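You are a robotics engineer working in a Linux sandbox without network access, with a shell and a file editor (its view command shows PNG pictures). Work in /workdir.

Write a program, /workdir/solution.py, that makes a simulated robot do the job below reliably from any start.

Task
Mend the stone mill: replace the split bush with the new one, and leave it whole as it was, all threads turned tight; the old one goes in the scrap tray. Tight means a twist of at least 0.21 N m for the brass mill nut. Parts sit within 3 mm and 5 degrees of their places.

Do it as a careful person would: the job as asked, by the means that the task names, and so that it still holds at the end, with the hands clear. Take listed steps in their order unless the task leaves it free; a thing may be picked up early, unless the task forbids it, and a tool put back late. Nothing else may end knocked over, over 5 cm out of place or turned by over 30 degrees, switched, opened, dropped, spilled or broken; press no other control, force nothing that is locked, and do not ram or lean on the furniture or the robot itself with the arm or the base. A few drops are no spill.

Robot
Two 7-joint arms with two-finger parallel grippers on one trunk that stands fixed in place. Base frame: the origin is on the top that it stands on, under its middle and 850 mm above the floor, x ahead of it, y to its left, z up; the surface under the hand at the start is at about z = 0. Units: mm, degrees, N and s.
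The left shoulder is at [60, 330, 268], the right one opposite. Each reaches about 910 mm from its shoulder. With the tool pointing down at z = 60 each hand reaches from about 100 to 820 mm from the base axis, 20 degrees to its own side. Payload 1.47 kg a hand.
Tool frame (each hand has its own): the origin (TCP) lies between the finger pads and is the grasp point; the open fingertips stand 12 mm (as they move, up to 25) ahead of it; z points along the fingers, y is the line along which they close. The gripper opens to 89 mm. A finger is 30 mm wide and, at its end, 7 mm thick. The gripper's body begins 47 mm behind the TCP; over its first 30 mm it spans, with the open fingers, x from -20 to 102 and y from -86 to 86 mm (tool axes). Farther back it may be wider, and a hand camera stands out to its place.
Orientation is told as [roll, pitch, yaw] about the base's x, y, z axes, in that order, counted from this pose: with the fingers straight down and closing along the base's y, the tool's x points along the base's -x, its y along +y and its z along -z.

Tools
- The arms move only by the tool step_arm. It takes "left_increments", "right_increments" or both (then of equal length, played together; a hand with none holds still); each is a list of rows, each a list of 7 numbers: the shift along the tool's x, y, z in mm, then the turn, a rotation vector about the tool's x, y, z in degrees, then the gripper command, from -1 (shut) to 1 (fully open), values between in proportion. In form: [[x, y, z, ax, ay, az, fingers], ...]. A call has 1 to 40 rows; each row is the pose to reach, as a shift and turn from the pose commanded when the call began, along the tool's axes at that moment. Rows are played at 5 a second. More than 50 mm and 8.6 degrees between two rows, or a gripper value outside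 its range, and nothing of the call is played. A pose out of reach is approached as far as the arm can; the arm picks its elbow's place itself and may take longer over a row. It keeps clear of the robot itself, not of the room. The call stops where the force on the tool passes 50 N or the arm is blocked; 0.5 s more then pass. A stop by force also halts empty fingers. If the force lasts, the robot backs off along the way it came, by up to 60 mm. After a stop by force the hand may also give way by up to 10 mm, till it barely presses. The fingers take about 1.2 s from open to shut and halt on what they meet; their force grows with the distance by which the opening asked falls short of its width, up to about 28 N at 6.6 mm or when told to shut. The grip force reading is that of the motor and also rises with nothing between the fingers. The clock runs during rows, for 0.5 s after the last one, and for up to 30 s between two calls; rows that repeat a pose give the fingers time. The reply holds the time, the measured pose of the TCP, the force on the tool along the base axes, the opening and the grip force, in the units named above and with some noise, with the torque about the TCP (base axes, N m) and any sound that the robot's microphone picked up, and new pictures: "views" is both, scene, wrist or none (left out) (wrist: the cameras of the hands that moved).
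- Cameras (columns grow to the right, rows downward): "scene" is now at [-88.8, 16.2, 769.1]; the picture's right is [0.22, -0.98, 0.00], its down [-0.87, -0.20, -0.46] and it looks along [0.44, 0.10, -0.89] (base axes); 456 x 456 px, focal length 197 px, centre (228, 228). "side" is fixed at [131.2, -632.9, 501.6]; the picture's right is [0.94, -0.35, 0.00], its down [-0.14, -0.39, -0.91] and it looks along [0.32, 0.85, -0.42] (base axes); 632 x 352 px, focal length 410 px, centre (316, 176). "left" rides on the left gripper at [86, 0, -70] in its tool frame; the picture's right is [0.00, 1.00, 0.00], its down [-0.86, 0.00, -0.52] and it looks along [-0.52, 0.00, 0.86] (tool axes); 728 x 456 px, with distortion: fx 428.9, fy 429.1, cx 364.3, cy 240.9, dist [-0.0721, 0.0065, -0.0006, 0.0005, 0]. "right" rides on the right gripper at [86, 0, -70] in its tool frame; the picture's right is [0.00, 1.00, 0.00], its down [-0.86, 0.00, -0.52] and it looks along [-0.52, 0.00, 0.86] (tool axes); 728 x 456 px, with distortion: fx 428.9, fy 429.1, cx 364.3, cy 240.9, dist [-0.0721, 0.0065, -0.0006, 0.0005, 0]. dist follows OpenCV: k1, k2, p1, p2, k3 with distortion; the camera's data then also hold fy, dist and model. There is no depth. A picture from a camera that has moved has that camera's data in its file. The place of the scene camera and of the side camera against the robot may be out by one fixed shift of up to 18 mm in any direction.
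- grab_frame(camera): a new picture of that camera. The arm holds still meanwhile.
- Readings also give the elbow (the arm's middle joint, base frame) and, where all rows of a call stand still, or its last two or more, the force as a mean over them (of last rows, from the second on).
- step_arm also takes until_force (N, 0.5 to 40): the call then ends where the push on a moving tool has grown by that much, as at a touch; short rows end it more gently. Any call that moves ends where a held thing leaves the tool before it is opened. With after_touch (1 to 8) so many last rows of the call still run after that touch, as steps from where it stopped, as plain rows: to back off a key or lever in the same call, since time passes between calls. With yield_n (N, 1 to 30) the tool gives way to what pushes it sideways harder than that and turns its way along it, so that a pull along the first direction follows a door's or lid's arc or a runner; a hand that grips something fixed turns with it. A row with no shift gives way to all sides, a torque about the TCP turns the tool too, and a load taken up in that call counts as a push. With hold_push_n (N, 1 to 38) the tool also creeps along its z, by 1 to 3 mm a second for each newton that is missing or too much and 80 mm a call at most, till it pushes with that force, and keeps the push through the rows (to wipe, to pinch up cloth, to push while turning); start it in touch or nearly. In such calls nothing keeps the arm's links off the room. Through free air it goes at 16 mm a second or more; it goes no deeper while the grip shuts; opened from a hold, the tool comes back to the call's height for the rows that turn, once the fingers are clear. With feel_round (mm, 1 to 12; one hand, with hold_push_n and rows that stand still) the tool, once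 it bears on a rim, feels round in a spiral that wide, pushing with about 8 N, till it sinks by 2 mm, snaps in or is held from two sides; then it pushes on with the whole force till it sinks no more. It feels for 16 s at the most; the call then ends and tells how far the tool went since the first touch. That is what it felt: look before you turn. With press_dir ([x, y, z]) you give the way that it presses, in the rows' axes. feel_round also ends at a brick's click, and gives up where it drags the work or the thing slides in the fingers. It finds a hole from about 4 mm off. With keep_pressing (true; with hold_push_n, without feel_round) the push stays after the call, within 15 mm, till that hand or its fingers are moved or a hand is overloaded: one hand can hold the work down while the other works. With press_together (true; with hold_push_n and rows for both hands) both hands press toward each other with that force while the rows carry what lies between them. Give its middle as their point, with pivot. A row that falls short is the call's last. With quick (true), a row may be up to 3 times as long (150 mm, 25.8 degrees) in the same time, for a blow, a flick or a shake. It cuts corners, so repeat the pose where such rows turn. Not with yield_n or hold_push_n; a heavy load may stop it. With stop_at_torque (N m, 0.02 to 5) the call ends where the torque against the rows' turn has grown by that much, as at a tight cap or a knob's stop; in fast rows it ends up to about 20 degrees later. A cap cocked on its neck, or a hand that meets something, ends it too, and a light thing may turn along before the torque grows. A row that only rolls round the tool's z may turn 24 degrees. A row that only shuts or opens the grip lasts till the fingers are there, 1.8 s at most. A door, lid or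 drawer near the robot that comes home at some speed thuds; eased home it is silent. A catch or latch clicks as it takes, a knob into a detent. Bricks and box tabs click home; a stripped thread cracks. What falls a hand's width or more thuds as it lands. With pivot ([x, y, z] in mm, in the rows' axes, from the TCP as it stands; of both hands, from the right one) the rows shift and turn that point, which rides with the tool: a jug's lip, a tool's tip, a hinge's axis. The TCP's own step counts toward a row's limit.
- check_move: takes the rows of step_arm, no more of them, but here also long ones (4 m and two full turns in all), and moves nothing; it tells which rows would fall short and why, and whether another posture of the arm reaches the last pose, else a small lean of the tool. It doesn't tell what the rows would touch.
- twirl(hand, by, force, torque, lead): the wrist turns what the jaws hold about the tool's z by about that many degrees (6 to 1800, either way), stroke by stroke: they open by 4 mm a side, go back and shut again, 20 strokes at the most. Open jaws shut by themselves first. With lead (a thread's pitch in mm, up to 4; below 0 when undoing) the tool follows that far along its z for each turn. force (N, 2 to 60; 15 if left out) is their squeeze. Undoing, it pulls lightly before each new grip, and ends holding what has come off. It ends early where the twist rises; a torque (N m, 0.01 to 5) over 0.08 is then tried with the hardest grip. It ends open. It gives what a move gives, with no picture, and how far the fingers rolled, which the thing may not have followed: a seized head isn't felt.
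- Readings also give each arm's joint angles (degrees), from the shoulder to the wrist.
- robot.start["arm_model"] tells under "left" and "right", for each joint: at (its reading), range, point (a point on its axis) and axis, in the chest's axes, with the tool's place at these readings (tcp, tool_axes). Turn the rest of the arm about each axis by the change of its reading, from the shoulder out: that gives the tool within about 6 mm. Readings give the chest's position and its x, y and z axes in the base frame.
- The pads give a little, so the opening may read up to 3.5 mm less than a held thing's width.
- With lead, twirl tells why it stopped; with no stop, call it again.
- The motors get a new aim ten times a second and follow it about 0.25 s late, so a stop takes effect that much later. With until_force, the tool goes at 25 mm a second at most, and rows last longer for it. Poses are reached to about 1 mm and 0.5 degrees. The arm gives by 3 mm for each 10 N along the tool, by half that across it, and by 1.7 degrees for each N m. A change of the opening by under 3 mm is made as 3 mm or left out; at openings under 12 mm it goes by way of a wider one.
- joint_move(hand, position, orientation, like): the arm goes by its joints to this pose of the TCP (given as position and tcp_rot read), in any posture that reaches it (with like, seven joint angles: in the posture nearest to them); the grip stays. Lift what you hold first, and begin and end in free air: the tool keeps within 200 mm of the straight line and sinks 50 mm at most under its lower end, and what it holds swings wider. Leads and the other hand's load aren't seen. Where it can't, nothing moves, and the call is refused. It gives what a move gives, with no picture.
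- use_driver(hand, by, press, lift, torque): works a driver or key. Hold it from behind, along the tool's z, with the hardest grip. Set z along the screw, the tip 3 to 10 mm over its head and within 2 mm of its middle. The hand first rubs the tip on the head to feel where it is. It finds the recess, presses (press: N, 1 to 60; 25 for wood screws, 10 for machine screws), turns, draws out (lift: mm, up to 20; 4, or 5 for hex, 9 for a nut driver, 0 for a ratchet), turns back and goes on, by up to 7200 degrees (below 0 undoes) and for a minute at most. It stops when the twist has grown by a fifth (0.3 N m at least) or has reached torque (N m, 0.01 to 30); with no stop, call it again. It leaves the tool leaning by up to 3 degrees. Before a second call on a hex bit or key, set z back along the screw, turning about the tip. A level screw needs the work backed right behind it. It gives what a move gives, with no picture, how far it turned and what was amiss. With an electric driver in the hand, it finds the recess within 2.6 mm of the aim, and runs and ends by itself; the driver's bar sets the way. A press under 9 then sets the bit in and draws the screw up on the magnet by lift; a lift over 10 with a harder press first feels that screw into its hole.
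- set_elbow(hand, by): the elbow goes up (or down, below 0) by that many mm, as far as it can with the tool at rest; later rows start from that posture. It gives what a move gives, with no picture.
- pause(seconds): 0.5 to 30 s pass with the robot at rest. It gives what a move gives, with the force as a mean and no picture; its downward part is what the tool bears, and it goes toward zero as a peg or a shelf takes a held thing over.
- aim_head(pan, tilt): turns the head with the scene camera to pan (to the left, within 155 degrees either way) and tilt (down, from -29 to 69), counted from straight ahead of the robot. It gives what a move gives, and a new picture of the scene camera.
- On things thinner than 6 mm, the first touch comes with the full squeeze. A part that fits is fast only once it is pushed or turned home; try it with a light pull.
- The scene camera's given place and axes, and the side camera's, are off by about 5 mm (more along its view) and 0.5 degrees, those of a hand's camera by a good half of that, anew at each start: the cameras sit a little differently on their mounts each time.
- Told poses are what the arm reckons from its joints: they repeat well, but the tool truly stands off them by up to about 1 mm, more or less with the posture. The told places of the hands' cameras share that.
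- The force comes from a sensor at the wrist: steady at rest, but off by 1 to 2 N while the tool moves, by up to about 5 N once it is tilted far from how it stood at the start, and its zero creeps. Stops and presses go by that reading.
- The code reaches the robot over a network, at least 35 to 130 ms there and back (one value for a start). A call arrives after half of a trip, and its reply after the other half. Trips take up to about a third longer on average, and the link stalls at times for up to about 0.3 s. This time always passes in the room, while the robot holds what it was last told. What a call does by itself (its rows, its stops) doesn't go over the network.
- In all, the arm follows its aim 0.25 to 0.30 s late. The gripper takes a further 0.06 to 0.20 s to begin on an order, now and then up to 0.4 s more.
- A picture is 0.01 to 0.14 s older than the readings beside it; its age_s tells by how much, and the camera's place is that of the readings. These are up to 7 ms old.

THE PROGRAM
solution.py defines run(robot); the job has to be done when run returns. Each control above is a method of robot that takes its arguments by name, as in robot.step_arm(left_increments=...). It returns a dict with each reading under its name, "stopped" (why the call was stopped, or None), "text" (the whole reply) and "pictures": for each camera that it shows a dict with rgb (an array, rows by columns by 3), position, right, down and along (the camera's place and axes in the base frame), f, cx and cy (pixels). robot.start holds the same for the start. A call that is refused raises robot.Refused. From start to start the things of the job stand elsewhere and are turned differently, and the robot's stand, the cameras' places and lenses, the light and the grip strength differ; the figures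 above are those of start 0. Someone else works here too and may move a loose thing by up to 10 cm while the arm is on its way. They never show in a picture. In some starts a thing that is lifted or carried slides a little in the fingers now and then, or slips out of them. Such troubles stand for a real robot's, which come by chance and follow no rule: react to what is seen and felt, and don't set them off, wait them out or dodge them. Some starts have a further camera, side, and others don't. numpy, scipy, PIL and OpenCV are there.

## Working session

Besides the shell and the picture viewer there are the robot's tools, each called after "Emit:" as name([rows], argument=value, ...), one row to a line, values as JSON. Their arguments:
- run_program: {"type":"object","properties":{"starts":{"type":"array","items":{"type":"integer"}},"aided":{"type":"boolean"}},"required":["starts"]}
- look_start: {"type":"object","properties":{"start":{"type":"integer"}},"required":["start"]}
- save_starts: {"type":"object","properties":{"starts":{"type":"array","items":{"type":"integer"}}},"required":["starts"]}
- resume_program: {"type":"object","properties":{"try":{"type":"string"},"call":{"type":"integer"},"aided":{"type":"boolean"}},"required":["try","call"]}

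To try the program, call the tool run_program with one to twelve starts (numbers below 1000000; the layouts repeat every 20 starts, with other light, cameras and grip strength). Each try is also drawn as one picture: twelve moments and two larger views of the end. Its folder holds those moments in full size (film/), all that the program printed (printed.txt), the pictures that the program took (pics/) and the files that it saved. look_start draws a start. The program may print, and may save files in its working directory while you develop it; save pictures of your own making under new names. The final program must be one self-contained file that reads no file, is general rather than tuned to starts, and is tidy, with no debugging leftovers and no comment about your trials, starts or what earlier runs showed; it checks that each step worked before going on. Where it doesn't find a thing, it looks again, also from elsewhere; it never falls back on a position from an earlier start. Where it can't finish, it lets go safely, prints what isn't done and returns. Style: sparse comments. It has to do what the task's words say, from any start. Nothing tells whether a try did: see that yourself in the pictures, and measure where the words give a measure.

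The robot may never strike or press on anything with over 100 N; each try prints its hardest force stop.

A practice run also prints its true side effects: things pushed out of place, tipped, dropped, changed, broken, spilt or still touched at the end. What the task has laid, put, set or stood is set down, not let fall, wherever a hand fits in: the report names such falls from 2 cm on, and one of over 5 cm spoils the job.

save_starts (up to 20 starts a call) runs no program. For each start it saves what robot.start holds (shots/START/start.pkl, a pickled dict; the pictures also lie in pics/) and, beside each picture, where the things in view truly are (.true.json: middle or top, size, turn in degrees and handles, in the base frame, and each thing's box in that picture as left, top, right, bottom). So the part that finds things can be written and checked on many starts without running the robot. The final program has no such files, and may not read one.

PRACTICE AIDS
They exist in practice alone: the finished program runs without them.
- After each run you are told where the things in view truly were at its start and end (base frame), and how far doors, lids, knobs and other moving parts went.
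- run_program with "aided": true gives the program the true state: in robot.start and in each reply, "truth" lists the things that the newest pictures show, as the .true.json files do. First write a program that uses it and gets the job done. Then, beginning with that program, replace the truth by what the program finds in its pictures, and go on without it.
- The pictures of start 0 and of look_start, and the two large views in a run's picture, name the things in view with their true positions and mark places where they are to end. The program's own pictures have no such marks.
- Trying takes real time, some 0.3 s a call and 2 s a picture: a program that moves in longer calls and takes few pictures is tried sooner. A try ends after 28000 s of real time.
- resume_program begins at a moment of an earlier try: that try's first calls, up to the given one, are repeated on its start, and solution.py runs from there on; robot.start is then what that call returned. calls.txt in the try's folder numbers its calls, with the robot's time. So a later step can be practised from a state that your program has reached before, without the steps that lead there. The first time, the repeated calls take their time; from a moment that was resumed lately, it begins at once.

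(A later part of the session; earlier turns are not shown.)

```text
truly, at the end (base frame, mm): stone mill bed middle [317.0, 81.0, 68.0], turned -91.0 degrees; new bush middle [316.0, 98.0, 88.0], turned -163.0 degrees; top millstone middle [316.0, 117.0, 93.0], turned -91.0 degrees; brass mill nut middle [317.0, 98.0, 126.0], turned 74.0 degrees; split bush middle [298.0, -196.0, 40.0], turned -132.0 degrees; mill scrap top [307.0, -202.0, 12.0], turned -100.0 degrees; cookie can lid middle [270.0, 700.0, 102.0], turned 90.0 degrees; can seamer chuck middle [470.0, 820.0, 190.0], turned to -0.0 degrees (shut 0.0, open 360.0); can seamer lifting lever middle [478.0, 720.0, 124.0], turned to 0.0 degrees (shut 0.0, open 50.0); can seamer middle [505.0, 820.0, 150.0], turned -90.0 degrees; empty cookie can middle [270.0, 590.0, 50.0], turned 90.0 degrees; cashew cookie middle [270.0, 700.0, 43.0], turned 90.0 degrees; full cookie can middle [270.0, 700.0, 50.0], turned 90.0 degrees; impulse bag sealer film dial middle [499.0, -545.0, 56.0], turned to 0.0 degrees (shut 0.0, open 90.0); label printer roll cover middle [583.0, 520.0, 104.0], turned to -0.0 degrees (shut 0.0, open 100.0); market dial scale pan middle [584.0, 341.0, 203.0], slid to 0.0 (shut 0.0, open 16.0)
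truly, parts that move: market dial scale pan slides from 0 (shut) to 16 (open) mm: 0 at the start, 0 to 0 on the way, 0 at the end; label printer print button slides from 0 (shut) to 2 (open) mm: -0 at the start, -0 to -0 on the way, -0 at the end; impulse bag sealer press arm turns from -24 (shut) to 0 (open) degrees: -24 at the start, -24 to -24 on the way, -24 at the end; label printer roll cover turns from 0 (shut) to 100 (open) degrees: -0 at the start, -0 to -0 on the way, -0 at the end; can seamer chuck turns from 0 (shut) to 360 (open) degrees: -0 at the start, -0 to -0 on the way, -0 at the end; can seamer lifting lever turns from 0 (shut) to 50 (open) degrees: 0 at the start, 0 to 0 on the way, 0 at the end; impulse bag sealer film dial turns from 0 (shut) to 90 (open) degrees: 0 at the start, 0 to 0 on the way, 0 at the end
t262 INJECTED drop of old bush off 90 [315.6 7.7 82.3]
t389 INJECTED drop of nut on 12 [311.3 108.5 149.9]
t392 Trying again: the nut slipped out of the fingers
t440 Trying again: the right hand cannot get at the nut
t611 Trying again: the left hand did not get to its place
t942 The mill is mended, with a twist of 0.31 N m on the nut.
t942 real 1531 calls 626 pics 82

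start 70: the program ran to its end; ended at 871 s after 546 calls; force stops 0; side effects: none; picture: runs/014_start70/film.png
truly, at the start (base frame, mm): stone mill bed middle [260.0, -10.0, 68.0], turned -88.0 degrees; new bush middle [172.0, 274.0, 36.0], turned -88.0 degrees; top millstone middle [259.0, 25.0, 93.0], turned -88.0 degrees; brass mill nut middle [260.0, 7.0, 126.0], turned -88.0 degrees; mill scrap top [267.0, -236.0, 12.0], turned -88.0 degrees; market dial scale pan middle [514.0, 234.0, 203.0], slid to 0.0 (shut 0.0, open 16.0); stone mill leaflet middle [511.0, -84.0, 133.0], turned -91.0 degrees; market dial scale middle [510.0, 234.0, 85.0], turned -92.0 degrees; scrap tray middle [267.0, -236.0, 21.0], turned -88.0 degrees; mill board middle [260.0, 7.0, 4.0], turned -88.0 degrees; label printer print button middle [460.0, 395.0, 78.0], slid to -0.0 (shut 0.0, open 2.0); label printer roll cover middle [533.0, 420.0, 104.0], turned to -0.0 degrees (shut 0.0, open 100.0); impulse bag sealer press arm middle [500.0, -464.0, 132.0], turned to -24.0 degrees (shut -24.0, open 0.0); label printer middle [482.0, 420.0, 51.0], turned -90.0 degrees; cookie can lid middle [215.0, 385.0, 2.0], turned 90.0 degrees; label printer plug middle [681.0, 380.0, 130.0], turned -90.0 degrees
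truly, at the end (base frame, mm): stone mill bed middle [259.0, -12.0, 68.0], turned -88.0 degrees; new bush middle [259.0, 5.0, 88.0], turned 53.0 degrees; top millstone middle [259.0, 22.0, 93.0], turned -88.0 degrees; brass mill nut middle [259.0, 5.0, 126.0], turned -162.0 degrees; split bush middle [269.0, -235.0, 40.0], turned -127.0 degrees; mill scrap top [267.0, -237.0, 12.0], turned -88.0 degrees; can seamer chuck middle [420.0, 720.0, 190.0], turned to -0.0 degrees (shut 0.0, open 360.0); can seamer lifting lever middle [428.0, 620.0, 124.0], turned to 0.0 degrees (shut 0.0, open 50.0); can seamer middle [455.0, 720.0, 150.0], turned -90.0 degrees; cookie can lid middle [220.0, 600.0, 102.0], turned 90.0 degrees; impulse bag sealer press arm middle [500.0, -464.0, 132.0], turned to -24.0 degrees (shut -24.0, open 0.0); can seamer turntable middle [420.0, 720.0, 58.0], turned to -0.0 degrees (shut 0.0, open 360.0); cashew cookie middle [220.0, 600.0, 43.0], turned 90.0 degrees; full cookie can middle [220.0, 600.0, 50.0], turned 90.0 degrees; label printer roll cover middle [533.0, 420.0, 104.0], turned to -0.0 degrees (shut 0.0, open 100.0); empty cookie can middle [220.0, 490.0, 50.0], turned 90.0 degrees
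truly, parts that move: market dial scale pan slides from 0 (shut) to 16 (open) mm: 0 at the start, 0 to 0 on the way, 0 at the end; label printer print button slides from 0 (shut) to 2 (open) mm: -0 at the start, -0 to -0 on the way, -0 at the end; label printer roll cover turns from 0 (shut) to 100 (open) degrees: -0 at the start, -0 to -0 on the way, -0 at the end; impulse bag sealer press arm turns from -24 (shut) to 0 (open) degrees: -24 at the start, -24 to -24 on the way, -24 at the end; can seamer start button slides from 0 (shut) to 2 (open) mm: -0 at the start, -0 to -0 on the way, -0 at the end; can seamer chuck turns from 0 (shut) to 360 (open) degrees: -0 at the start, -0 to -0 on the way, -0 at the end; can seamer lifting lever turns from 0 (shut) to 50 (open) degrees: 0 at the start, 0 to 0 on the way, 0 at the end; can seamer turntable turns from 0 (shut) to 360 (open) degrees: -0 at the start, -0 to -0 on the way, -0 at the end
t237 INJECTED drop of stone off 90 [261.3 95.2 84.7]
t240 Trying again: the stone slipped out of the fingers
t385 INJECTED drop of new bush on 78 [235.3 79.8 80.9]
t388 Trying again: the new bush slipped out of the fingers
t565 Trying again: the stone has turned in the fingers
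t636 Trying again: the stone is nowhere to be seen
t871 The mill is mended, with a twist of 0.29 N m on the nut.
t871 real 1355 calls 546 pics 76

start 71: the program ran to its end; ended at 1423 s after 819 calls; force stops 0; side effects: none; picture: runs/014_start71/film.png
truly, at the start (base frame, mm): stone mill bed middle [254.0, -29.0, 68.0], turned -88.0 degrees; new bush middle [166.0, 255.0, 36.0], turned -88.0 degrees; top millstone middle [253.0, 6.0, 93.0], turned -88.0 degrees; brass mill nut middle [253.0, -12.0, 126.0], turned -88.0 degrees; mill scrap top [261.0, -255.0, 12.0], turned -88.0 degrees; market dial scale pan middle [634.0, 288.0, 203.0], slid to -0.0 (shut 0.0, open 16.0); stone mill leaflet middle [576.0, -44.0, 133.0], turned -86.0 degrees; scrap tray middle [261.0, -255.0, 21.0], turned -88.0 degrees; mill board middle [253.0, -12.0, 4.0], turned -88.0 degrees; impulse bag sealer press arm middle [550.0, -414.0, 132.0], turned to -24.0 degrees (shut -24.0, open 0.0); market dial scale middle [631.0, 288.0, 85.0], turned -85.0 degrees
truly, at the end (base frame, mm): stone mill bed middle [255.0, -28.0, 68.0], turned -88.0 degrees; new bush middle [254.0, -11.0, 88.0], turned -106.0 degrees; top millstone middle [255.0, 8.0, 93.0], turned -88.0 degrees; brass mill nut middle [254.0, -11.0, 126.0], turned -168.0 degrees; split bush middle [262.0, -254.0, 40.0], turned -140.0 degrees; mill scrap top [261.0, -255.0, 12.0], turned -88.0 degrees; can seamer chuck middle [470.0, 770.0, 190.0], turned to -0.0 degrees (shut 0.0, open 360.0); cookie can lid middle [270.0, 650.0, 102.0], turned 90.0 degrees; can seamer lifting lever middle [478.0, 670.0, 124.0], turned to 0.0 degrees (shut 0.0, open 50.0); can seamer middle [505.0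, 770.0, 150.0], turned -90.0 degrees; cashew cookie middle [270.0, 650.0, 43.0], turned 90.0 degrees; full cookie can middle [270.0, 650.0, 50.0], turned 90.0 degrees; empty cookie can middle [270.0, 540.0, 50.0], turned 90.0 degrees; impulse bag sealer press arm middle [550.0, -414.0, 132.0], turned to -24.0 degrees (shut -24.0, open 0.0); wafer rolls bag middle [320.0, -489.0, 13.0]; can seamer turntable middle [470.0, 770.0, 58.0], turned to -0.0 degrees (shut 0.0, open 360.0)
truly, parts that move: market dial scale pan slides from 0 (shut) to 16 (open) mm: -0 at the start, -0 to -0 on the way, -0 at the end; impulse bag sealer press arm turns from -24 (shut) to 0 (open) degrees: -24 at the start, -24 to -24 on the way, -24 at the end; can seamer chuck turns from 0 (shut) to 360 (open) degrees: -0 at the start, -0 to -0 on the way, -0 at the end; can seamer lifting lever turns from 0 (shut) to 50 (open) degrees: 0 at the start, 0 to 0 on the way, 0 at the end; label printer print button slides from 0 (shut) to 2 (open) mm: -0 at the start, -0 to -0 on the way, -0 at the end; can seamer turntable turns from 0 (shut) to 360 (open) degrees: -0 at the start, -0 to -0 on the way, -0 at the end; impulse bag sealer film dial turns from 0 (shut) to 90 (open) degrees: 0 at the start, 0 to 0 on the way, 0 at the end; label printer roll cover turns from 0 (shut) to 100 (open) degrees: -0 at the start, -0 to -0 on the way, -0 at the end
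t202 INJECTED drop of nut off 18 [254.5 5.7 150.2]
t206 Trying again: the nut slipped out of the fingers
t271 Trying again: the right hand cannot get at the nut
t459 Trying again: the left hand cannot get at the nut
t541 Trying again: the fingers met something on their way to the nut
t830 INJECTED drop of stone on 70 [245.8 57.1 150.2]
t834 Trying again: the stone slipped out of the fingers
t1183 Trying again: the nut does not stand up
t1423 The mill is mended, with a twist of 0.29 N m on the nut.
t1423 real 2144 calls 819 pics 140
```

```bash
cd /workdir
cp -r src dev/src_014; sed -n '/INJECTED drop of nut/,$p' runs/014_start65/log.txt | grep -n "!!\|> grasp\|TRUE nut\|levelled\|> see\|SLID" | awk '!/TRUE nut/{if(l)print l; l=""; print; next}{l=$0}' | cut -c1-150 | head -120
```

```text
1:!! INJECTED drop of nut on 135 [229.7 137.9 135.2]
3:        TRUE nut [262 175 18] yaw -145.0 tilt 178 foot 8.0
4:        SLID nut [36.4 30.6 126.6] tilt 178
6:        TRUE nut [262 175 18] yaw -145.0 tilt 180 foot 8.0
7:!! Trying again: the nut slipped out of the fingers
20:  > levelled [265.7 175.4 9.5] h-158 t27.8
33:  > levelled [262.3 174.7 26.7] h109 t173.1
43:  > grasp right nut [262.1 174.2 35.8] h64 t178.1 lean (175, np.False_)
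48:  > see nut True [262.2 174.8 26.7] h109 t173.1
70:        TRUE nut [232 201 18] yaw -153.0 tilt 180 foot 8.0
90:  > levelled [232.9 197.8 26.2] h-157 t170.3
92:  > levelled [233.4 198.8 26.5] h-169 t168.4
94:  > levelled [233.4 198.8 26.5] h159 t168.6
108:  > levelled [231.7 199.9 27.2] h31 t178.1
162:  > grasp right nut [232.3 200.9 38.3] h55 t153.1 lean (-155, np.False_)
167:  > see nut True [231.3 199.6 27.2] h31 t178.1
185:        TRUE nut [206 263 45] yaw 151.0 tilt 90 foot 25.0
187:!! Trying again: the nut did not touch down
198:        TRUE nut [202 253 18] yaw 102.0 tilt 0 foot 8.0
218:  > levelled [201.5 250.9 8.0] h179 t0.0
230:  > levelled [201.5 251.0 8.0] h-49 t0.0
243:  > grasp right nut [204.1 253.0 36.2] h38 t170.0 lean (10, np.False_)
248:  > see nut True [201.5 251.1 8.0] h-49 t0.0
267:        TRUE nut [205 240 18] yaw 94.0 tilt 0 foot 8.0
289:  > levelled [205.2 237.5 8.0] h0 t0.0
301:  > levelled [205.2 237.6 8.0] h-24 t0.0
317:  > grasp right nut [206.6 234.6 36.2] h114 t170.0 lean (-10, np.False_)
323:  > see nut True [205.2 237.7 8.0] h-24 t0.0
344:        TRUE nut [204 240 18] yaw 101.0 tilt 0 foot 8.0
365:  > levelled [203.5 238.0 8.0] h-1 t0.0
377:  > levelled [203.6 238.0 8.0] h180 t0.0
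391:  > grasp right nut [206.4 239.6 36.2] h29 t170.0 lean (10, np.False_)
396:  > see nut True [203.2 238.5 8.0] h180 t0.0
419:        TRUE nut [205 240 18] yaw 104.0 tilt 0 foot 8.0
441:  > levelled [205.1 237.6 8.0] h-159 t0.0
453:  > levelled [205.2 237.8 8.0] h177 t0.0
466:  > grasp right nut [207.9 239.6 36.2] h33 t170.0 lean (10, np.False_)
471:  > see nut True [205.0 238.2 8.0] h177 t0.0
488:        TRUE nut [205 239 18] yaw 101.0 tilt 0 foot 8.0
510:  > levelled [205.0 237.1 8.0] h5 t0.0
522:  > levelled [205.1 237.1 8.0] h39 t0.0
536:  > grasp right nut [208.0 238.8 36.2] h30 t170.0 lean (10, np.False_)
541:  > see nut True [205.0 237.6 8.0] h39 t0.0
562:        TRUE nut [205 239 18] yaw 102.0 tilt 0 foot 8.0
565:!! Trying again: the nut does not stand up
586:  > levelled [202.5 233.0 7.9] h103 t24.7
598:  > levelled [204.8 237.0 8.0] h179 t0.0
614:  > grasp right nut [206.2 234.0 36.2] h115 t170.0 lean (-10, np.False_)
620:  > see nut True [204.6 237.2 8.0] h179 t0.0
641:        TRUE nut [204 240 18] yaw 107.0 tilt 0 foot 8.0
662:  > levelled [203.2 237.9 8.0] h121 t0.0
674:  > levelled [203.3 238.0 8.0] h-1 t0.0
688:  > grasp right nut [206.2 239.6 36.2] h29 t170.0 lean (10, np.False_)
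693:  > see nut True [203.2 238.8 8.0] h-1 t0.0
696:        TRUE nut [195 295 18] yaw 105.0 tilt 0 foot 8.0
701:!! Trying again: the fingers missed the nut
723:  > levelled [194.6 293.2 8.0] h127 t0.0
735:  > levelled [194.8 293.2 8.0] h3 t0.0
749:  > grasp right nut [197.6 294.9 36.2] h32 t170.0 lean (10, np.False_)
754:  > see nut True [195.0 293.4 8.0] h3 t0.0
773:        TRUE nut [189 250 18] yaw 104.0 tilt 0 foot 8.0
800:  > levelled [189.1 247.9 8.0] h-1 t0.0
812:  > levelled [189.1 247.9 8.0] h5 t0.0
844:  > grasp right nut [188.0 247.5 37.6] h19 t160.0 lean (20, np.False_)
849:  > see nut True [188.8 248.6 8.0] h5 t0.0
868:        TRUE nut [189 249 18] yaw 160.0 tilt 0 foot 8.0
874:!! Trying again: the right hand was stopped on its way
901:  > levelled [188.4 247.3 8.0] h142 t0.0
913:  > levelled [188.5 247.3 8.0] h0 t0.0
957:  > grasp right nut [187.6 248.1 37.6] h-42 t160.0 lean (20, np.False_)
962:  > see nut True [188.5 247.7 8.0] h0 t0.0
981:        TRUE nut [189 248 18] yaw -84.0 tilt 0 foot 8.0
986:!! Trying again: the right hand was stopped on its way
1011:  > levelled [188.3 246.2 8.0] h142 t0.0
1023:  > levelled [188.4 246.3 8.0] h-0 t0.0
1051:  > grasp right nut [187.6 245.5 37.6] h44 t160.0 lean (20, np.False_)
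1056:  > see nut True [188.4 246.8 8.0] h-0 t0.0
1074:        TRUE nut [189 250 18] yaw -53.0 tilt 0 foot 8.0
1080:!! Trying again: the right hand was stopped on its way
1087:!! Trying again: the right hand fell short
1114:  > levelled [188.8 247.9 8.0] h169 t0.0
1126:  > levelled [188.9 248.0 8.0] h-178 t0.0
1168:  > grasp right nut [188.0 248.7 37.6] h-39 t160.0 lean (20, np.False_)
1173:  > see nut True [188.8 248.6 8.0] h-178 t0.0
1192:        TRUE nut [188 249 18] yaw 30.0 tilt 0 foot 8.0
1201:!! Trying again: the right hand fell short
1227:  > levelled [187.7 247.3 8.0] h-3 t0.0
1239:  > levelled [187.8 247.4 8.0] h-179 t0.0
1271:  > grasp right nut [186.7 247.0 37.6] h18 t160.0 lean (20, np.False_)
1276:  > see nut True [187.2 247.7 8.0] h-179 t0.0
1284:        TRUE nut [191 248 18] yaw 32.0 tilt 0 foot 8.0
1285:        SLID nut [9.0 1.5 20.9] tilt 0
1286:!! Trying again: the nut slipped out of the fingers
1314:  > levelled [190.4 246.0 8.0] h-176 t0.0
1326:  > levelled [190.6 246.1 8.0] h-73 t0.0
1357:  > grasp right nut [189.4 245.8 37.6] h20 t160.0 lean (20, np.False_)
1362:  > see nut True [190.5 246.7 8.0] h-73 t0.0
1382:        TRUE nut [189 250 18] yaw 88.0 tilt 0 foot 8.0
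1388:!! Trying again: the right hand was stopped on its way
1413:  > levelled [188.2 248.1 8.0] h-176 t0.0
1425:  > levelled [188.3 248.1 8.0] h-1 t0.0
1455:  > grasp right nut [187.4 247.3 37.6] h42 t160.0 lean (20, np.False_)
1460:  > see nut True [188.3 248.6 8.0] h-1 t0.0
1478:        TRUE nut [189 250 18] yaw 122.0 tilt 0 foot 8.0
1484:!! Trying again: the right hand was stopped on its way
1488:!! Not done: screw the nut on tight
1489:!! real 2439 calls 1543 pics 162
```

```bash
cd /workdir && n=$(grep -n "INJECTED drop of nut" runs/014_start65/log.txt | cut -d: -f1); sed -n "$((n+812)),$((n+880))p" runs/014_start65/log.txt | grep -v "check\b.*fall\|spot_in" | cut -c1-290
```

```text
   #997 check every row is in reach
   #1000 check every row is in reach
  > grasp right nut [188.0 247.5 37.6] h19 t160.0 lean (20, np.False_)
   #1001 t1190 r over_spindle/pick/approach/open  [255.7 251.9 128.4] [0.1 -0.3 -176.8] F [0.3 -0.4 0.0] Tz 0.01 gap 42.4 q3,7 14 73 
   #1002 t1192 r approach/travel/_follow/follow  [205.4 253.5 89.4] [0.1 -20.0 -161.4] F [0.2 -0.2 0.0] Tz 0.0 gap 42.4 q3,7 22 54 
   #1003 PIC v122 right start_nut/over_spindle/pick/approach/look
  > see nut True [188.8 248.6 8.0] h5 t0.0
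   #1004 t1193 r grip/settle/_follow/follow  [205.5 253.5 89.5] [0.1 -20.0 -161.4] F [0.3 -0.4 0.2] Tz -0.01 gap 42.4 q3,7 22 54 
   #1005 t1194 r grip/settle/_follow/follow  [205.7 254.5 89.3] [0.1 -20.0 -161.4] F [0.3 -0.2 0.1] Tz 0.0 gap 42.4 q3,7 22 54 
   #1006 t1198 r pick/grip/_follow/follow until=5 [188.0 248.2 36.9] [-0.4 -19.9 -161.2] F [0.0 -0.2 0.0] Tz 0.01 gap 42.4 q3,7 22 54 
   #1007 t1199 r grip/settle/_follow/follow  [188.0 248.5 38.1] [0.1 -20.0 -161.4] F [0.0 -0.2 0.1] Tz 0.0 gap 42.4 q3,7 22 54 
   #1008 t1200 r pick/grip/shut_on/shut  [188.0 248.4 38.0] [0.1 -20.0 -161.4] F [0.1 -0.2 0.2] Tz 0.0 gap 29.6 q3,7 22 54 
        TRUE nut [190 249 18] yaw 103.0 tilt 0 foot 8.0
   #1009 t1201 r pick/lift/_follow/follow  [188.2 248.0 40.4] [0.1 -20.0 -161.4] F [0.0 -0.3 -0.9] Tz 0.0 gap 29.6 q3,7 22 54 
        TRUE nut [189 249 20] yaw 103.0 tilt 0 foot 10.0
   #1010 t1203 r pick/lift/_follow/follow until=12 [187.4 248.6 60.4] [0.1 -20.1 -161.4] F [-0.1 -0.1 -1.0] Tz 0.0 gap 29.6 q3,7 22 55 
        TRUE nut [189 249 40] yaw 103.0 tilt 0 foot 30.0
   #1011 check every row is in reach
   #1012 t1208 r carry/travel/_follow/follow  [188.7 248.0 60.0] [0.2 -19.9 -105.4] F [0.2 -0.3 -1.0] Tz -0.01 gap 29.6 q3,7 69 27 
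        TRUE nut [189 250 40] yaw 159.0 tilt 0 foot 30.0
   #1013 PIC v123 right pick/put_aside/carry/look_past_load/look
  > slid_hold nut seen None believed [11.1 0.0 27.9] h14 t160.0
   #1014 t1209 r put_aside/set_down/_follow/follow until=4.0 [188.0 248.2 45.7] [0.2 -19.9 -104.9] F [0.3 -0.5 -0.7] Tz -0.02 gap 29.6 q3,7 73 28 
        TRUE nut [188 250 25] yaw 160.0 tilt 0 foot 16.0
   #1015 t1211 r put_aside/set_down/_follow/follow until=2.5 [188.5 247.7 37.8] [0.0 -20.0 -104.8] F [0.2 -0.7 0.4] Tz -0.01 gap 29.6 q3,7 73 27 stopped in row 7 (right hand): the force on the tool changed by as much as was asked; the commanded pose now lies on the row's line, as far along
        TRUE nut [189 249 18] yaw 160.0 tilt 0 foot 8.0
   #1016 t1212 r put_aside/set_down/release/open  [188.5 247.7 37.8] [0.0 -20.0 -104.8] F [0.1 -0.6 0.0] Tz 0.0 gap 42.0 q3,7 73 27 
   #1017 t1213 r set_down/release/_follow/follow  [188.6 247.7 37.8] [0.0 -20.0 -104.8] F [0.2 -0.1 0.0] Tz -0.01 gap 42.0 q3,7 73 27 stops so far: 1 | stopped in row 1 (right hand): the arm was blocked (arm near the robot's body); the commanded pose is now the measured one
   #1018 t1215 r approach/locate/search/open  [199.8 241.9 30.0] [0.5 -20.3 -105.5] F [14.6 -10.3 -8.9] Tz 0.02 gap 81.1 q3,7 72 27 stops so far: 1
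   #1019 check every row is in reach
   #1020 t1216 r views_round/travel/_follow/follow  [198.5 243.7 37.6] [0.3 -20.2 -105.5] F [0.0 0.5 1.7] Tz 0.0 gap 84.7 q3,7 71 27 stops so far: 2 | stopped in row 2 (right hand): the arm was blocked (arm near the robot's body); the commanded pose is now the measured one
!! Trying again: the right hand was stopped on its way
   #1021 t1218 r recover/_follow/follow  [204.9 259.9 85.3] [0.5 -20.6 -105.7] F [0.2 -0.1 -0.1] Tz 0.0 gap 84.7 q3,7 70 22 stops so far: 2
   #1025 check every row is in reach
   #1026 t1221 r views_round/travel/_follow/follow  [225.7 263.8 239.7] [-0.2 -0.1 -157.4] F [0.4 0.0 -0.1] Tz 0.01 gap 84.7 q3,7 79 78 stops so far: 2
   #1027 PIC v124 right locate/search/look_over/views_round/look
```

```bash
cd /workdir && n=$(grep -n "INJECTED drop of nut" runs/014_start65/log.txt | cut -d: -f1); sed -n "$((n+160)),$((n+275))p" runs/014_start65/log.txt | grep -v "spot_in\|pose_about\|PIC" | cut -c1-220
```

```text
   #442 check every row is in reach
  > grasp right nut [232.3 200.9 38.3] h55 t153.1 lean (-155, np.False_)
   #443 t620 r clear_away/pick/approach/open  [261.9 139.5 126.2] [0.1 0.1 117.0] F [0.3 -0.8 0.4] Tz 0.02 gap 42.0 q3,7 -2 129 
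   #444 t625 r approach/travel/_follow/follow  [245.8 221.1 87.5] [0.5 -26.9 -125.1] F [0.3 -0.7 0.2] Tz -0.04 gap 42.0 q3,7 16 19 
  > see nut True [231.3 199.6 27.2] h31 t178.1
   #446 t629 r pick/grip/_follow/follow until=5 [231.8 201.1 38.0] [0.5 -26.8 -125.1] F [0.2 -0.7 0.0] Tz -0.02 gap 42.0 q3,7 17 19 
   #447 t630 r grip/settle/_follow/follow  [231.7 201.1 38.1] [0.5 -26.8 -125.1] F [0.2 -0.5 0.0] Tz -0.02 gap 42.0 q3,7 17 19 
   #448 t631 r grip/settle/_follow/follow  [231.5 200.2 38.3] [0.5 -26.8 -125.1] F [0.4 -0.7 0.0] Tz -0.04 gap 42.0 q3,7 17 19 
   #449 t632 r pick/grip/shut_on/shut  [231.5 200.3 38.3] [0.5 -26.8 -125.1] F [0.1 -0.7 0.1] Tz -0.03 gap 30.0 q3,7 17 19 
        TRUE nut [232 201 18] yaw -153.0 tilt 179 foot 8.0
   #450 t634 r pick/lift/_follow/follow  [231.5 199.8 41.0] [0.5 -26.9 -125.1] F [0.3 -0.5 -0.8] Tz -0.02 gap 30.0 q3,7 17 19 
        TRUE nut [232 200 21] yaw -153.0 tilt 179 foot 11.0
   #451 t636 r pick/lift/_follow/follow until=12 [231.4 200.3 60.5] [0.5 -26.9 -125.1] F [0.5 -0.7 -1.0] Tz -0.04 gap 30.0 q3,7 17 19 
        TRUE nut [232 201 40] yaw -153.0 tilt 179 foot 30.0
   #452 check right hand would fall short: row 2, 3, 4, 5 (row 2: the arm would meet the other arm; short by 13.0 mm and 32.
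   #453 check right hand would fall short: row 2, 3, 4, 5 (row 2: the arm would meet the other arm; short by 16.0 mm and 42.
   #454 check right hand would fall short: row 2, 3, 4, 5 (row 2: the arm would meet the other arm; short by 15.0 mm and 42.
   #455 check every row is in reach
   #456 t642 r carry/travel/_follow/follow  [195.4 245.9 53.8] [0.3 63.3 -120.0] F [0.3 -0.7 -0.7] Tz 0.1 gap 30.0 q3,7 -22 15 
        TRUE nut [206 264 55] yaw 150.0 tilt 90 foot 34.0
   #458 t643 r put_aside/set_down/_follow/follow until=4.0 [195.6 244.9 44.1] [0.4 63.2 -119.5] F [-0.1 -0.6 -0.9] Tz 0.06 gap 30.0 q3,7 -21 15 
        TRUE nut [206 263 45] yaw 151.0 tilt 90 foot 25.0
   #459 t644 r put_aside/set_down/_follow/follow until=2.5 [195.6 244.9 44.2] [0.4 63.2 -119.5] F [0.1 -0.8 -0.9] Tz 0.09 gap 30.0 q3,7 -21 15 
!! Trying again: the nut did not touch down
   #460 check right hand would fall short: row 1, 2, 3 (row 1: the arm would meet the robot's body; short by 48.0 mm and 15.
   #461 check right hand would fall short: row 1, 2, 3 (row 1: the arm would meet the robot's body; short by 49.0 mm and 30.
   #462 check right hand would fall short: row 1, 2, 3, 4 (row 1: the arm would meet the robot's body; short by 7.0 mm and 6
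   #463 check right hand would fall short: row 1, 2, 3, 4 (row 1: the arm would meet the robot's body; short by 16.0 mm and 
   #464 check right hand would fall short: row 1, 2, 3, 4 (row 1: the arm would meet the robot's body; short by 22.0 mm and 
   #465 check right hand would fall short: row 1, 2, 3, 4 (row 1: the arm would meet the robot's body; short by 11.0 mm and 
   #466 check right hand would fall short: row 1, 2, 3, 4 (row 1: the arm would meet the robot's body; short by 26.0 mm and 
   #467 check right hand would fall short: row 1, 2, 3, 4 (row 1: the arm would meet the robot's body; short by 33.0 mm and 
   #468 t647 r recover/_follow/follow until=5 [195.5 244.9 44.2] [0.4 63.2 -119.5] F [-0.1 -0.8 -1.0] Tz 0.08 gap 30.0 q3,7 -21 15 
   #469 t648 r _attempt/recover/open  [195.6 245.0 44.2] [0.4 63.2 -119.5] F [0.1 -0.8 -0.1] Tz 0.09 gap 45.6 q3,7 -21 15 
        TRUE nut [202 253 18] yaw 102.0 tilt 0 foot 8.0
   #470 t649 r recover/_follow/follow  [194.5 242.6 46.0] [0.4 63.2 -119.5] F [0.1 -0.5 0.2] Tz 0.08 gap 45.6 q3,7 -21 15 
   #471 t650 r take_off_nut/locate/search/open  [194.5 242.6 45.9] [-0.6 63.0 -120.3] F [0.3 -0.6 0.1] Tz 0.11 gap 84.7 q3,7 -21 16 
   #472 check right hand would fall short: row 2 (row 2: the arm would meet the other arm; short by 126.0 mm and 41.0 degree
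   #473 check right hand would fall short: row 2 (row 2: the arm would meet the other arm; short by 126.0 mm and 41.0 degree
   #474 check right hand would fall short: row 3 (row 3: the arm would meet the other arm; short by 69.0 mm and 37.0 degrees
   #475 check right hand would fall short: row 2 (row 2: the arm would meet the other arm; short by 114.0 mm and 42.0 degree
   #476 check right hand would fall short: row 1, 2, 3 (row 1: the arm would meet the other arm; short by 25.0 mm and 16.0 d
   #477 check right hand would fall short: row 2, 3 (row 2: the arm would meet the other arm; short by 59.0 mm and 28.0 degr
   #478 check every row is in reach
   #479 t655 r views_round/travel/_follow/follow  [294.0 268.3 218.4] [0.2 0.0 -111.8] F [0.2 -0.4 0.1] Tz 0.01 gap 84.7 q3,7 -29 -9 
   #481 check every row is in reach
   #482 t659 r views_round/travel/_follow/follow  [313.9 211.3 218.0] [0.0 0.1 148.7] F [0.2 -0.7 0.2] Tz 0.02 gap 84.7 q3,7 -48 81 
   #484 check right hand would fall short: row 5 (row 5: the arm would meet the other arm; short by 6.0 mm and 107.0 degrees
   #485 check every row is in reach
   #486 t665 r views_round/travel/_follow/follow  [257.2 264.8 218.0] [0.1 0.1 -56.0] F [0.4 -0.5 -0.2] Tz 0.0 gap 84.7 q3,7 -19 -58 
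  > levelled [201.5 250.9 8.0] h179 t0.0
   #488 check right hand would fall short: row 1, 2 (row 1: the arm would meet the other arm; short by 49.0 mm and 28.0 degr
   #489 check right hand would fall short: row 1 (row 1: the arm would meet the other arm; short by 101.0 mm and 18.0 degree
   #490 check right hand would fall short: row 1 (row 1: the arm would meet the other arm; short by 101.0 mm and 2.0 degrees
   #491 check right hand would fall short: row 1 (row 1: the arm would meet the other arm; short by 97.0 mm and 18.0 degrees
   #492 check every row is in reach
   #493 t673 r views_round/travel/_follow/follow  [259.3 285.8 128.0] [0.0 -0.2 -148.8] F [0.4 -0.2 0.0] Tz 0.02 gap 84.7 q3,7 -33 28 
   #495 check every row is in reach
   #496 t677 r views_round/travel/_follow/follow  [235.9 193.0 127.8] [0.0 0.0 121.1] F [0.1 -0.3 0.1] Tz 0.01 gap 84.7 q3,7 -56 109 
  > levelled [201.5 251.0 8.0] h-49 t0.0
   #498 check right hand would fall short: row 4, 5, 6, 7 (row 4: the arm would meet the other arm; short by 22.0 mm and 43.
   #499 check right hand would fall short: row 2, 3, 4, 5, 6 (row 2: the arm would meet the other arm; short by 3.0 mm and 4
   #500 check right hand would fall short: row 4, 5, 6, 7, 8 (row 4: the arm would meet the other arm; short by 10.0 mm and 
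   #501 check right hand would fall short: row 2, 3, 4, 5 (row 2: the arm would meet the other arm; short by 35.0 mm and 25.
   #502 check right hand would fall short: row 4, 5, 6, 7, 8, 9 (row 4: the arm would meet the other arm; short by 1.0 mm an
   #503 check right hand would fall short: row 1, 2, 3, 4 (row 1: the arm would meet the other arm; short by 31.0 mm and 3.0
   #504 check right hand would fall short: row 5, 6, 7, 8, 9, 10 (row 5: the arm would meet the other arm; short by 9.0 mm a
   #505 check right hand would fall short: row 3, 4, 5, 6, 7 (row 3: the arm would meet the other arm; short by 19.0 mm and 
   #506 check right hand would fall short: row 4, 5, 6, 7 (row 4: the arm would meet the other arm; short by 17.0 mm and 39.
   #507 check every row is in reach
   #508 check right hand would fall short: row 7, 8, 9 (row 7: the arm would meet the other arm; short by 9.0 mm and 14.0 de
   #509 check every row is in reach
  > grasp right nut [204.1 253.0 36.2] h38 t170.0 lean (10, np.False_)
   #510 t686 r over_spindle/pick/approach/open  [236.0 193.1 127.8] [0.0 0.0 121.1] F [0.0 -0.4 0.3] Tz 0.02 gap 41.6 q3,7 -56 109 
   #511 t690 r approach/travel/_follow/follow  [211.6 259.0 90.9] [-0.1 -10.0 -141.8] F [0.1 -0.6 0.3] Tz 0.0 gap 41.6 q3,7 -16 26 
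  > see nut True [201.5 251.1 8.0] h-49 t0.0
   #513 t694 r pick/grip/_follow/follow until=5 [203.6 252.7 35.4] [-0.1 -10.0 -141.8] F [0.4 -0.1 0.2] Tz 0.01 gap 41.6 q3,7 -3 31 
   #514 t695 r grip/settle/_follow/follow  [203.9 252.8 35.7] [-0.1 -10.0 -141.8] F [0.2 -0.3 0.2] Tz 0.01 gap 41.6 q3,7 -3 31 
   #515 t696 r pick/grip/shut_on/shut  [205.1 252.9 36.7] [-0.1 -9.9 -141.8] F [0.4 -0.2 0.7] Tz 0.01 gap 29.6 q3,7 -3 31 
        TRUE nut [202 251 18] yaw 103.0 tilt 0 foot 8.0
   #516 t697 r pick/lift/_follow/follow  [204.3 253.7 39.2] [-0.1 -10.0 -141.8] F [0.1 -0.3 -0.1] Tz 0.01 gap 29.6 q3,7 -3 31 
        TRUE nut [202 252 20] yaw 103.0 tilt 0 foot 10.0
   #517 t699 r pick/lift/_follow/follow until=12 [205.4 253.0 59.3] [-0.1 -9.9 -141.8] F [0.2 -0.3 -0.6] Tz 0.01 gap 29.6 q3,7 -3 31 
        TRUE nut [203 251 40] yaw 103.0 tilt 0 foot 30.0
   #518 check right hand would fall short: row 1, 2, 3 (row 1: the arm would meet the other arm; short by 11.0 mm and 10.0 d
   #519 check every row is in reach
   #520 t702 r carry/travel/_follow/follow  [207.2 239.9 58.6] [0.2 -9.7 -150.1] F [-0.1 -0.5 -0.5] Tz 0.01 gap 29.6 q3,7 -4 37 
        TRUE nut [205 238 40] yaw 94.0 tilt 0 foot 30.0
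        TRUE nut [205 238 39] yaw 94.0 tilt 0 foot 30.0
  > slid_hold nut seen None believed [1.0 0.0 29.0] h88 t170.1
   #522 t704 r put_aside/set_down/_follow/follow until=4.0 [207.8 240.4 44.6] [0.2 -9.7 -150.1] F [0.1 -0.6 -0.3] Tz 0.01 gap 29.6 q3,7 -4 37 
        TRUE nut [205 239 26] yaw 94.0 tilt 0 foot 16.0
   #523 t706 r put_aside/set_down/_follow/follow until=2.5 [208.1 240.9 36.8] [0.0 -10.1 -150.0] F [0.2 -0.4 0.2] Tz 0.01 gap 29.6 q3,7 -3 37 stopped in row 7 (right hand): the force on the tool changed by as much as was
        TRUE nut [205 240 18] yaw 94.0 tilt 0 foot 8.0
   #524 t707 r put_aside/set_down/release/open  [208.1 240.9 36.8] [0.0 -10.1 -150.0] F [0.2 -0.6 -0.1] Tz 0.01 gap 42.0 q3,7 -3 37 
   #525 t708 r set_down/release/_follow/follow  [215.9 245.0 91.0] [-0.1 -10.1 -150.1] F [0.2 -0.5 0.1] Tz 0.01 gap 42.0 q3,7 -3 37 
   #526 t710 r approach/locate/search/open  [215.8 245.1 90.9] [0.0 -10.1 -150.0] F [0.2 -0.4 0.2] Tz 0.02 gap 84.7 q3,7 -3 37 
   #527 check right hand would fall short: row 2 (row 2: the arm would meet the other arm; short by 70.0 mm and 21.0 degrees
   #528 check right hand would fall short: row 2 (row 2: the arm would meet the other arm; short by 70.0 mm and 21.0 degrees
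   #529 check every row is in reach
   #530 t713 r views_round/travel/_follow/follow  [241.4 222.7 240.4] [0.2 -0.1 155.6] F [0.6 -0.5 0.4] Tz 0.02 gap 84.7 q3,7 -15 92 
   #532 check right hand would fall short: row 2, 3, 4, 5 (row 2: the arm would meet the other arm; short by 2.0 mm and 5.0 
```

```bash
cd /workdir && n=$(grep -n "INJECTED drop of nut" runs/014_start65/log.txt | cut -d: -f1); tail -n +$((n+880)) runs/014_start65/log.txt | grep " t1[0-9]* [rl] \|!!" | grep -B1 -A1 "stopped in\|!!\|perch" | sed 's/stops so far: //; s/; the commanded.*//; s/the force on the tool changed by as much as was asked/touch/' | cut -c1-250 | head -70
```

```text
   #1054 t1244 r views_round/travel/_follow/follow  [255.7 250.2 127.6] [0.2 0.1 -177.0] F [0.0 -0.2 -0.1] Tz 0.02 gap 84.7 q3,7 75 99 2
   #1056 t1249 r approach/perch/_follow/follow  [255.5 248.8 388.2] [-0.3 -0.1 -177.0] F [0.6 -0.2 0.0] Tz 0.01 gap 84.7 q3,7 68 78 2
   #1057 t1251 r start_nut/over_spindle/pick/approach/perch  [146.9 60.1 430.0] [-0.1 0.0 -102.7] F [-0.1 0.2 -0.1] Tz 0.01 gap 84.7 q3,7 2 -0 2
   #1099 t1260 r over_spindle/pick/approach/open  [146.9 60.2 429.9] [0.0 0.0 -102.5] F [0.0 -0.4 -0.1] Tz 0.0 gap 41.6 q3,7 2 -0 2
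--
   #1109 t1281 r put_aside/set_down/_follow/follow until=4.0 [188.6 247.4 44.9] [0.0 -19.7 -105.3] F [0.0 -0.3 -0.6] Tz 0.01 gap 29.3 q3,7 67 27 2
   #1110 t1283 r put_aside/set_down/_follow/follow until=2.5 [188.2 248.1 37.4] [0.0 -19.7 -104.7] F [-0.3 -0.1 0.4] Tz 0.01 gap 29.3 q3,7 68 26 2 | stopped in row 7 (right hand): touch
   #1111 t1284 r put_aside/set_down/release/open  [188.6 246.9 37.4] [0.0 -19.7 -104.7] F [0.0 -0.2 0.1] Tz 0.01 gap 41.6 q3,7 68 26 2
--
   #1113 t1287 r approach/locate/search/open  [199.7 242.2 31.0] [0.2 -20.3 -105.2] F [12.6 -10.5 -7.3] Tz 0.15 gap 81.5 q3,7 67 26 2
   #1115 t1288 r views_round/travel/_follow/follow  [189.4 248.1 48.6] [-1.0 -19.4 -104.2] F [1.8 -1.5 2.0] Tz 0.04 gap 84.4 q3,7 68 26 3 | stopped in row 2 (right hand): the arm was blocked (hand on the robot's body)
!! Trying again: the right hand was stopped on its way
   #1116 t1289 r recover/_follow/follow  [189.4 247.1 46.4] [-0.9 -19.7 -104.4] F [0.8 -0.5 0.6] Tz -0.01 gap 84.7 q3,7 67 26 4 | stopped in row 1 (right hand): the arm was blocked (hand on the robot's body)
   #1130 t1293 r views_round/travel/_follow/follow  [294.6 268.7 218.1] [0.1 -0.1 -111.2] F [0.0 -0.1 0.1] Tz 0.0 gap 84.7 q3,7 76 24 4
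--
   #1189 t1341 r put_aside/set_down/_follow/follow until=4.0 [188.8 246.1 45.4] [0.0 -19.8 -105.1] F [0.0 -0.1 -0.7] Tz 0.0 gap 29.6 q3,7 72 28 4
   #1190 t1343 r put_aside/set_down/_follow/follow until=2.5 [188.4 246.9 37.8] [0.0 -19.8 -105.1] F [-0.1 0.2 -0.1] Tz -0.01 gap 29.6 q3,7 73 28 4 | stopped in row 6 (right hand): touch
   #1191 t1344 r put_aside/set_down/release/open  [188.5 246.9 37.8] [0.0 -19.8 -105.1] F [0.3 0.0 -0.2] Tz -0.01 gap 42.0 q3,7 73 28 4
--
   #1193 t1347 r approach/locate/search/open  [191.7 247.2 42.2] [-0.5 -19.6 -105.0] F [5.7 -4.1 1.1] Tz 0.05 gap 84.4 q3,7 74 28 4
   #1195 t1348 r views_round/travel/_follow/follow  [190.8 247.1 44.1] [-0.7 -19.6 -104.8] F [0.7 -1.5 0.5] Tz 0.04 gap 85.1 q3,7 73 27 5 | stopped in row 2 (right hand): the arm was blocked (arm near the robot's body)
!! Trying again: the right hand was stopped on its way
   #1196 t1349 r recover/_follow/follow  [191.2 247.8 44.4] [-0.6 -19.6 -104.9] F [0.9 -0.3 0.0] Tz 0.0 gap 85.1 q3,7 73 27 6 | stopped in row 2 (right hand): the arm was blocked (hand on the robot's body)
   #1201 t1351 r views_round/travel/_follow/follow  [209.7 256.2 146.6] [4.1 -8.7 -132.9] F [0.2 0.0 0.1] Tz 0.0 gap 85.7 q3,7 76 55 6
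!! Trying again: the right hand fell short
   #1202 t1353 r recover/_follow/follow  [212.2 265.1 201.1] [4.1 -8.7 -132.9] F [0.2 0.0 -0.1] Tz 0.0 gap 85.7 q3,7 83 53 6
--
   #1235 t1379 r views_round/travel/_follow/follow  [256.4 252.1 128.8] [0.0 0.1 -176.7] F [-0.4 0.1 0.0] Tz 0.02 gap 85.7 q3,7 80 100 6
   #1237 t1384 r approach/perch/_follow/follow  [255.3 250.8 384.0] [-0.1 0.1 -176.6] F [-0.3 -0.2 -0.2] Tz 0.0 gap 85.7 q3,7 74 80 6
   #1238 t1387 r start_nut/over_spindle/pick/approach/perch  [147.1 60.6 430.4] [0.0 0.1 -102.5] F [-0.4 0.0 0.1] Tz 0.0 gap 85.7 q3,7 2 -0 6
   #1278 t1396 r over_spindle/pick/approach/open  [146.8 60.7 430.2] [0.1 0.1 -102.6] F [-0.5 0.1 -0.1] Tz -0.01 gap 42.0 q3,7 3 -0 6
--
   #1291 t1417 r put_aside/set_down/_follow/follow until=4.0 [187.6 248.4 45.3] [-0.2 -20.0 -135.0] F [-0.2 -0.3 -0.9] Tz 0.01 gap 28.9 q3,7 11 29 6
   #1292 t1419 r put_aside/set_down/_follow/follow until=2.5 [187.5 248.7 38.0] [-0.2 -19.9 -135.0] F [0.0 0.1 0.3] Tz 0.01 gap 28.9 q3,7 11 29 6 | stopped in row 7 (right hand): touch
   #1293 t1420 r put_aside/set_down/release/open  [187.4 248.6 37.9] [-0.2 -19.9 -135.0] F [-0.1 -0.1 -0.1] Tz 0.01 gap 42.0 q3,7 11 29 6
--
   #1300 t1425 r views_round/travel/_follow/follow  [213.5 263.9 167.6] [2.0 -9.4 -146.8] F [0.0 -0.5 0.0] Tz -0.02 gap 84.7 q3,7 8 42 6
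!! Trying again: the right hand fell short
   #1301 t1427 r recover/_follow/follow  [220.1 269.9 221.1] [2.1 -9.5 -146.7] F [0.0 0.1 -0.2] Tz 0.0 gap 84.7 q3,7 8 42 6
--
   #1372 t1473 r pick/lift/_follow/follow  [185.4 246.7 40.4] [-0.2 -20.1 -161.8] F [-0.4 0.0 -0.7] Tz 0.02 gap 29.3 q3,7 9 48 6
   #1373 t1474 r pick/lift/_follow/follow until=12 [186.7 247.6 60.1] [-0.2 -20.0 -161.8] F [-0.1 -0.2 -0.1] Tz 0.0 gap 0.0 q3,7 9 49 6 | stopped in row 5 (right hand): the held thing left the tool
!! Trying again: the nut slipped out of the fingers
   #1374 t1476 r _attempt/recover/open  [186.7 247.6 60.3] [-0.2 -20.0 -161.8] F [-0.3 -0.2 -0.2] Tz 0.0 gap 30.0 q3,7 9 49 6
--
   #1454 t1537 r put_aside/set_down/_follow/follow until=4.0 [188.3 247.6 46.0] [-0.2 -20.2 -104.6] F [0.2 -0.3 -0.4] Tz -0.01 gap 29.3 q3,7 68 26 6
   #1455 t1539 r put_aside/set_down/_follow/follow until=2.5 [188.2 248.2 37.9] [-0.3 -20.1 -105.0] F [-0.1 -0.4 0.9] Tz 0.0 gap 29.3 q3,7 69 27 6 | stopped in row 7 (right hand): touch
   #1456 t1540 r put_aside/set_down/release/open  [188.2 248.2 37.8] [-0.3 -20.1 -105.0] F [-0.1 -0.5 0.4] Tz 0.0 gap 42.4 q3,7 69 27 6
   #1457 t1541 r set_down/release/_follow/follow  [188.2 248.2 37.8] [-0.3 -20.1 -105.0] F [-0.2 -0.3 0.3] Tz 0.0 gap 42.4 q3,7 69 27 7 | stopped in row 1 (right hand): the arm was blocked (arm near the robot's body)
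   #1458 t1542 r approach/locate/search/open  [199.8 242.3 30.3] [0.2 -20.5 -105.8] F [13.7 -10.5 -7.9] Tz 0.04 gap 81.1 q3,7 69 26 7
   #1460 t1544 r views_round/travel/_follow/follow  [189.9 247.1 54.4] [-0.5 -20.0 -104.9] F [1.6 -1.8 -1.1] Tz 0.03 gap 84.4 q3,7 69 26 8 | stopped in row 2 (right hand): the arm was blocked (hand on the robot's body)
!! Trying again: the right hand was stopped on its way
   #1461 t1544 r recover/_follow/follow  [189.8 247.3 54.7] [-0.5 -20.0 -104.9] F [1.4 -2.0 -0.1] Tz 0.06 gap 84.4 q3,7 69 26 9 | stopped in row 1 (right hand): the arm was blocked (hand on the robot's body)
   #1475 t1549 r views_round/travel/_follow/follow  [293.9 269.1 218.0] [0.0 0.0 -111.2] F [0.1 -0.6 0.2] Tz -0.01 gap 84.7 q3,7 76 24 9
--
   #1534 t1594 r put_aside/set_down/_follow/follow until=4.0 [187.8 247.0 45.3] [-0.1 -19.8 -104.9] F [0.2 -0.1 -0.5] Tz -0.02 gap 30.0 q3,7 72 27 9
   #1535 t1596 r put_aside/set_down/_follow/follow until=2.5 [188.4 247.3 37.9] [-0.1 -19.8 -104.9] F [-0.1 -0.4 0.4] Tz -0.03 gap 30.0 q3,7 71 27 9 | stopped in row 6 (right hand): touch
   #1536 t1597 r put_aside/set_down/release/open  [188.4 247.3 37.8] [-0.1 -19.8 -104.9] F [0.4 -0.4 0.0] Tz -0.04 gap 42.0 q3,7 71 27 9
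--
   #1538 t1600 r approach/locate/search/open  [198.6 263.0 86.2] [0.0 -19.8 -105.0] F [7.0 -6.3 -3.8] Tz 0.1 gap 83.2 q3,7 70 22 9
   #1540 t1602 r views_round/travel/_follow/follow  [198.9 263.6 92.4] [-0.3 -18.9 -105.0] F [1.6 -2.4 -1.0] Tz 0.04 gap 84.0 q3,7 69 23 10 | stopped in row 3 (left hand): the arm was blocked (arm near the other arm)
!! Trying again: the right hand was stopped on its way
   #1541 t1604 r recover/_follow/follow  [203.2 279.1 144.9] [0.3 -18.8 -105.2] F [0.2 -0.5 -0.2] Tz -0.03 gap 84.7 q3,7 63 12 10
   #1542 t1604 r rest/perch/_follow/follow  [202.7 277.8 151.9] [0.3 -18.8 -105.2] F [0.3 -0.2 -0.1] Tz -0.02 gap 84.7 q3,7 62 13 10
   #1543 t1608 r <module>/rest/perch  [329.3 -599.9 430.2] [-0.3 0.0 134.8] F [0.2 -0.4 -0.4] Tz -0.03 gap 84.7 q3,7 -2 0 10
!! Not done: screw the nut on tight
!! real 2439 calls 1543 pics 162
```

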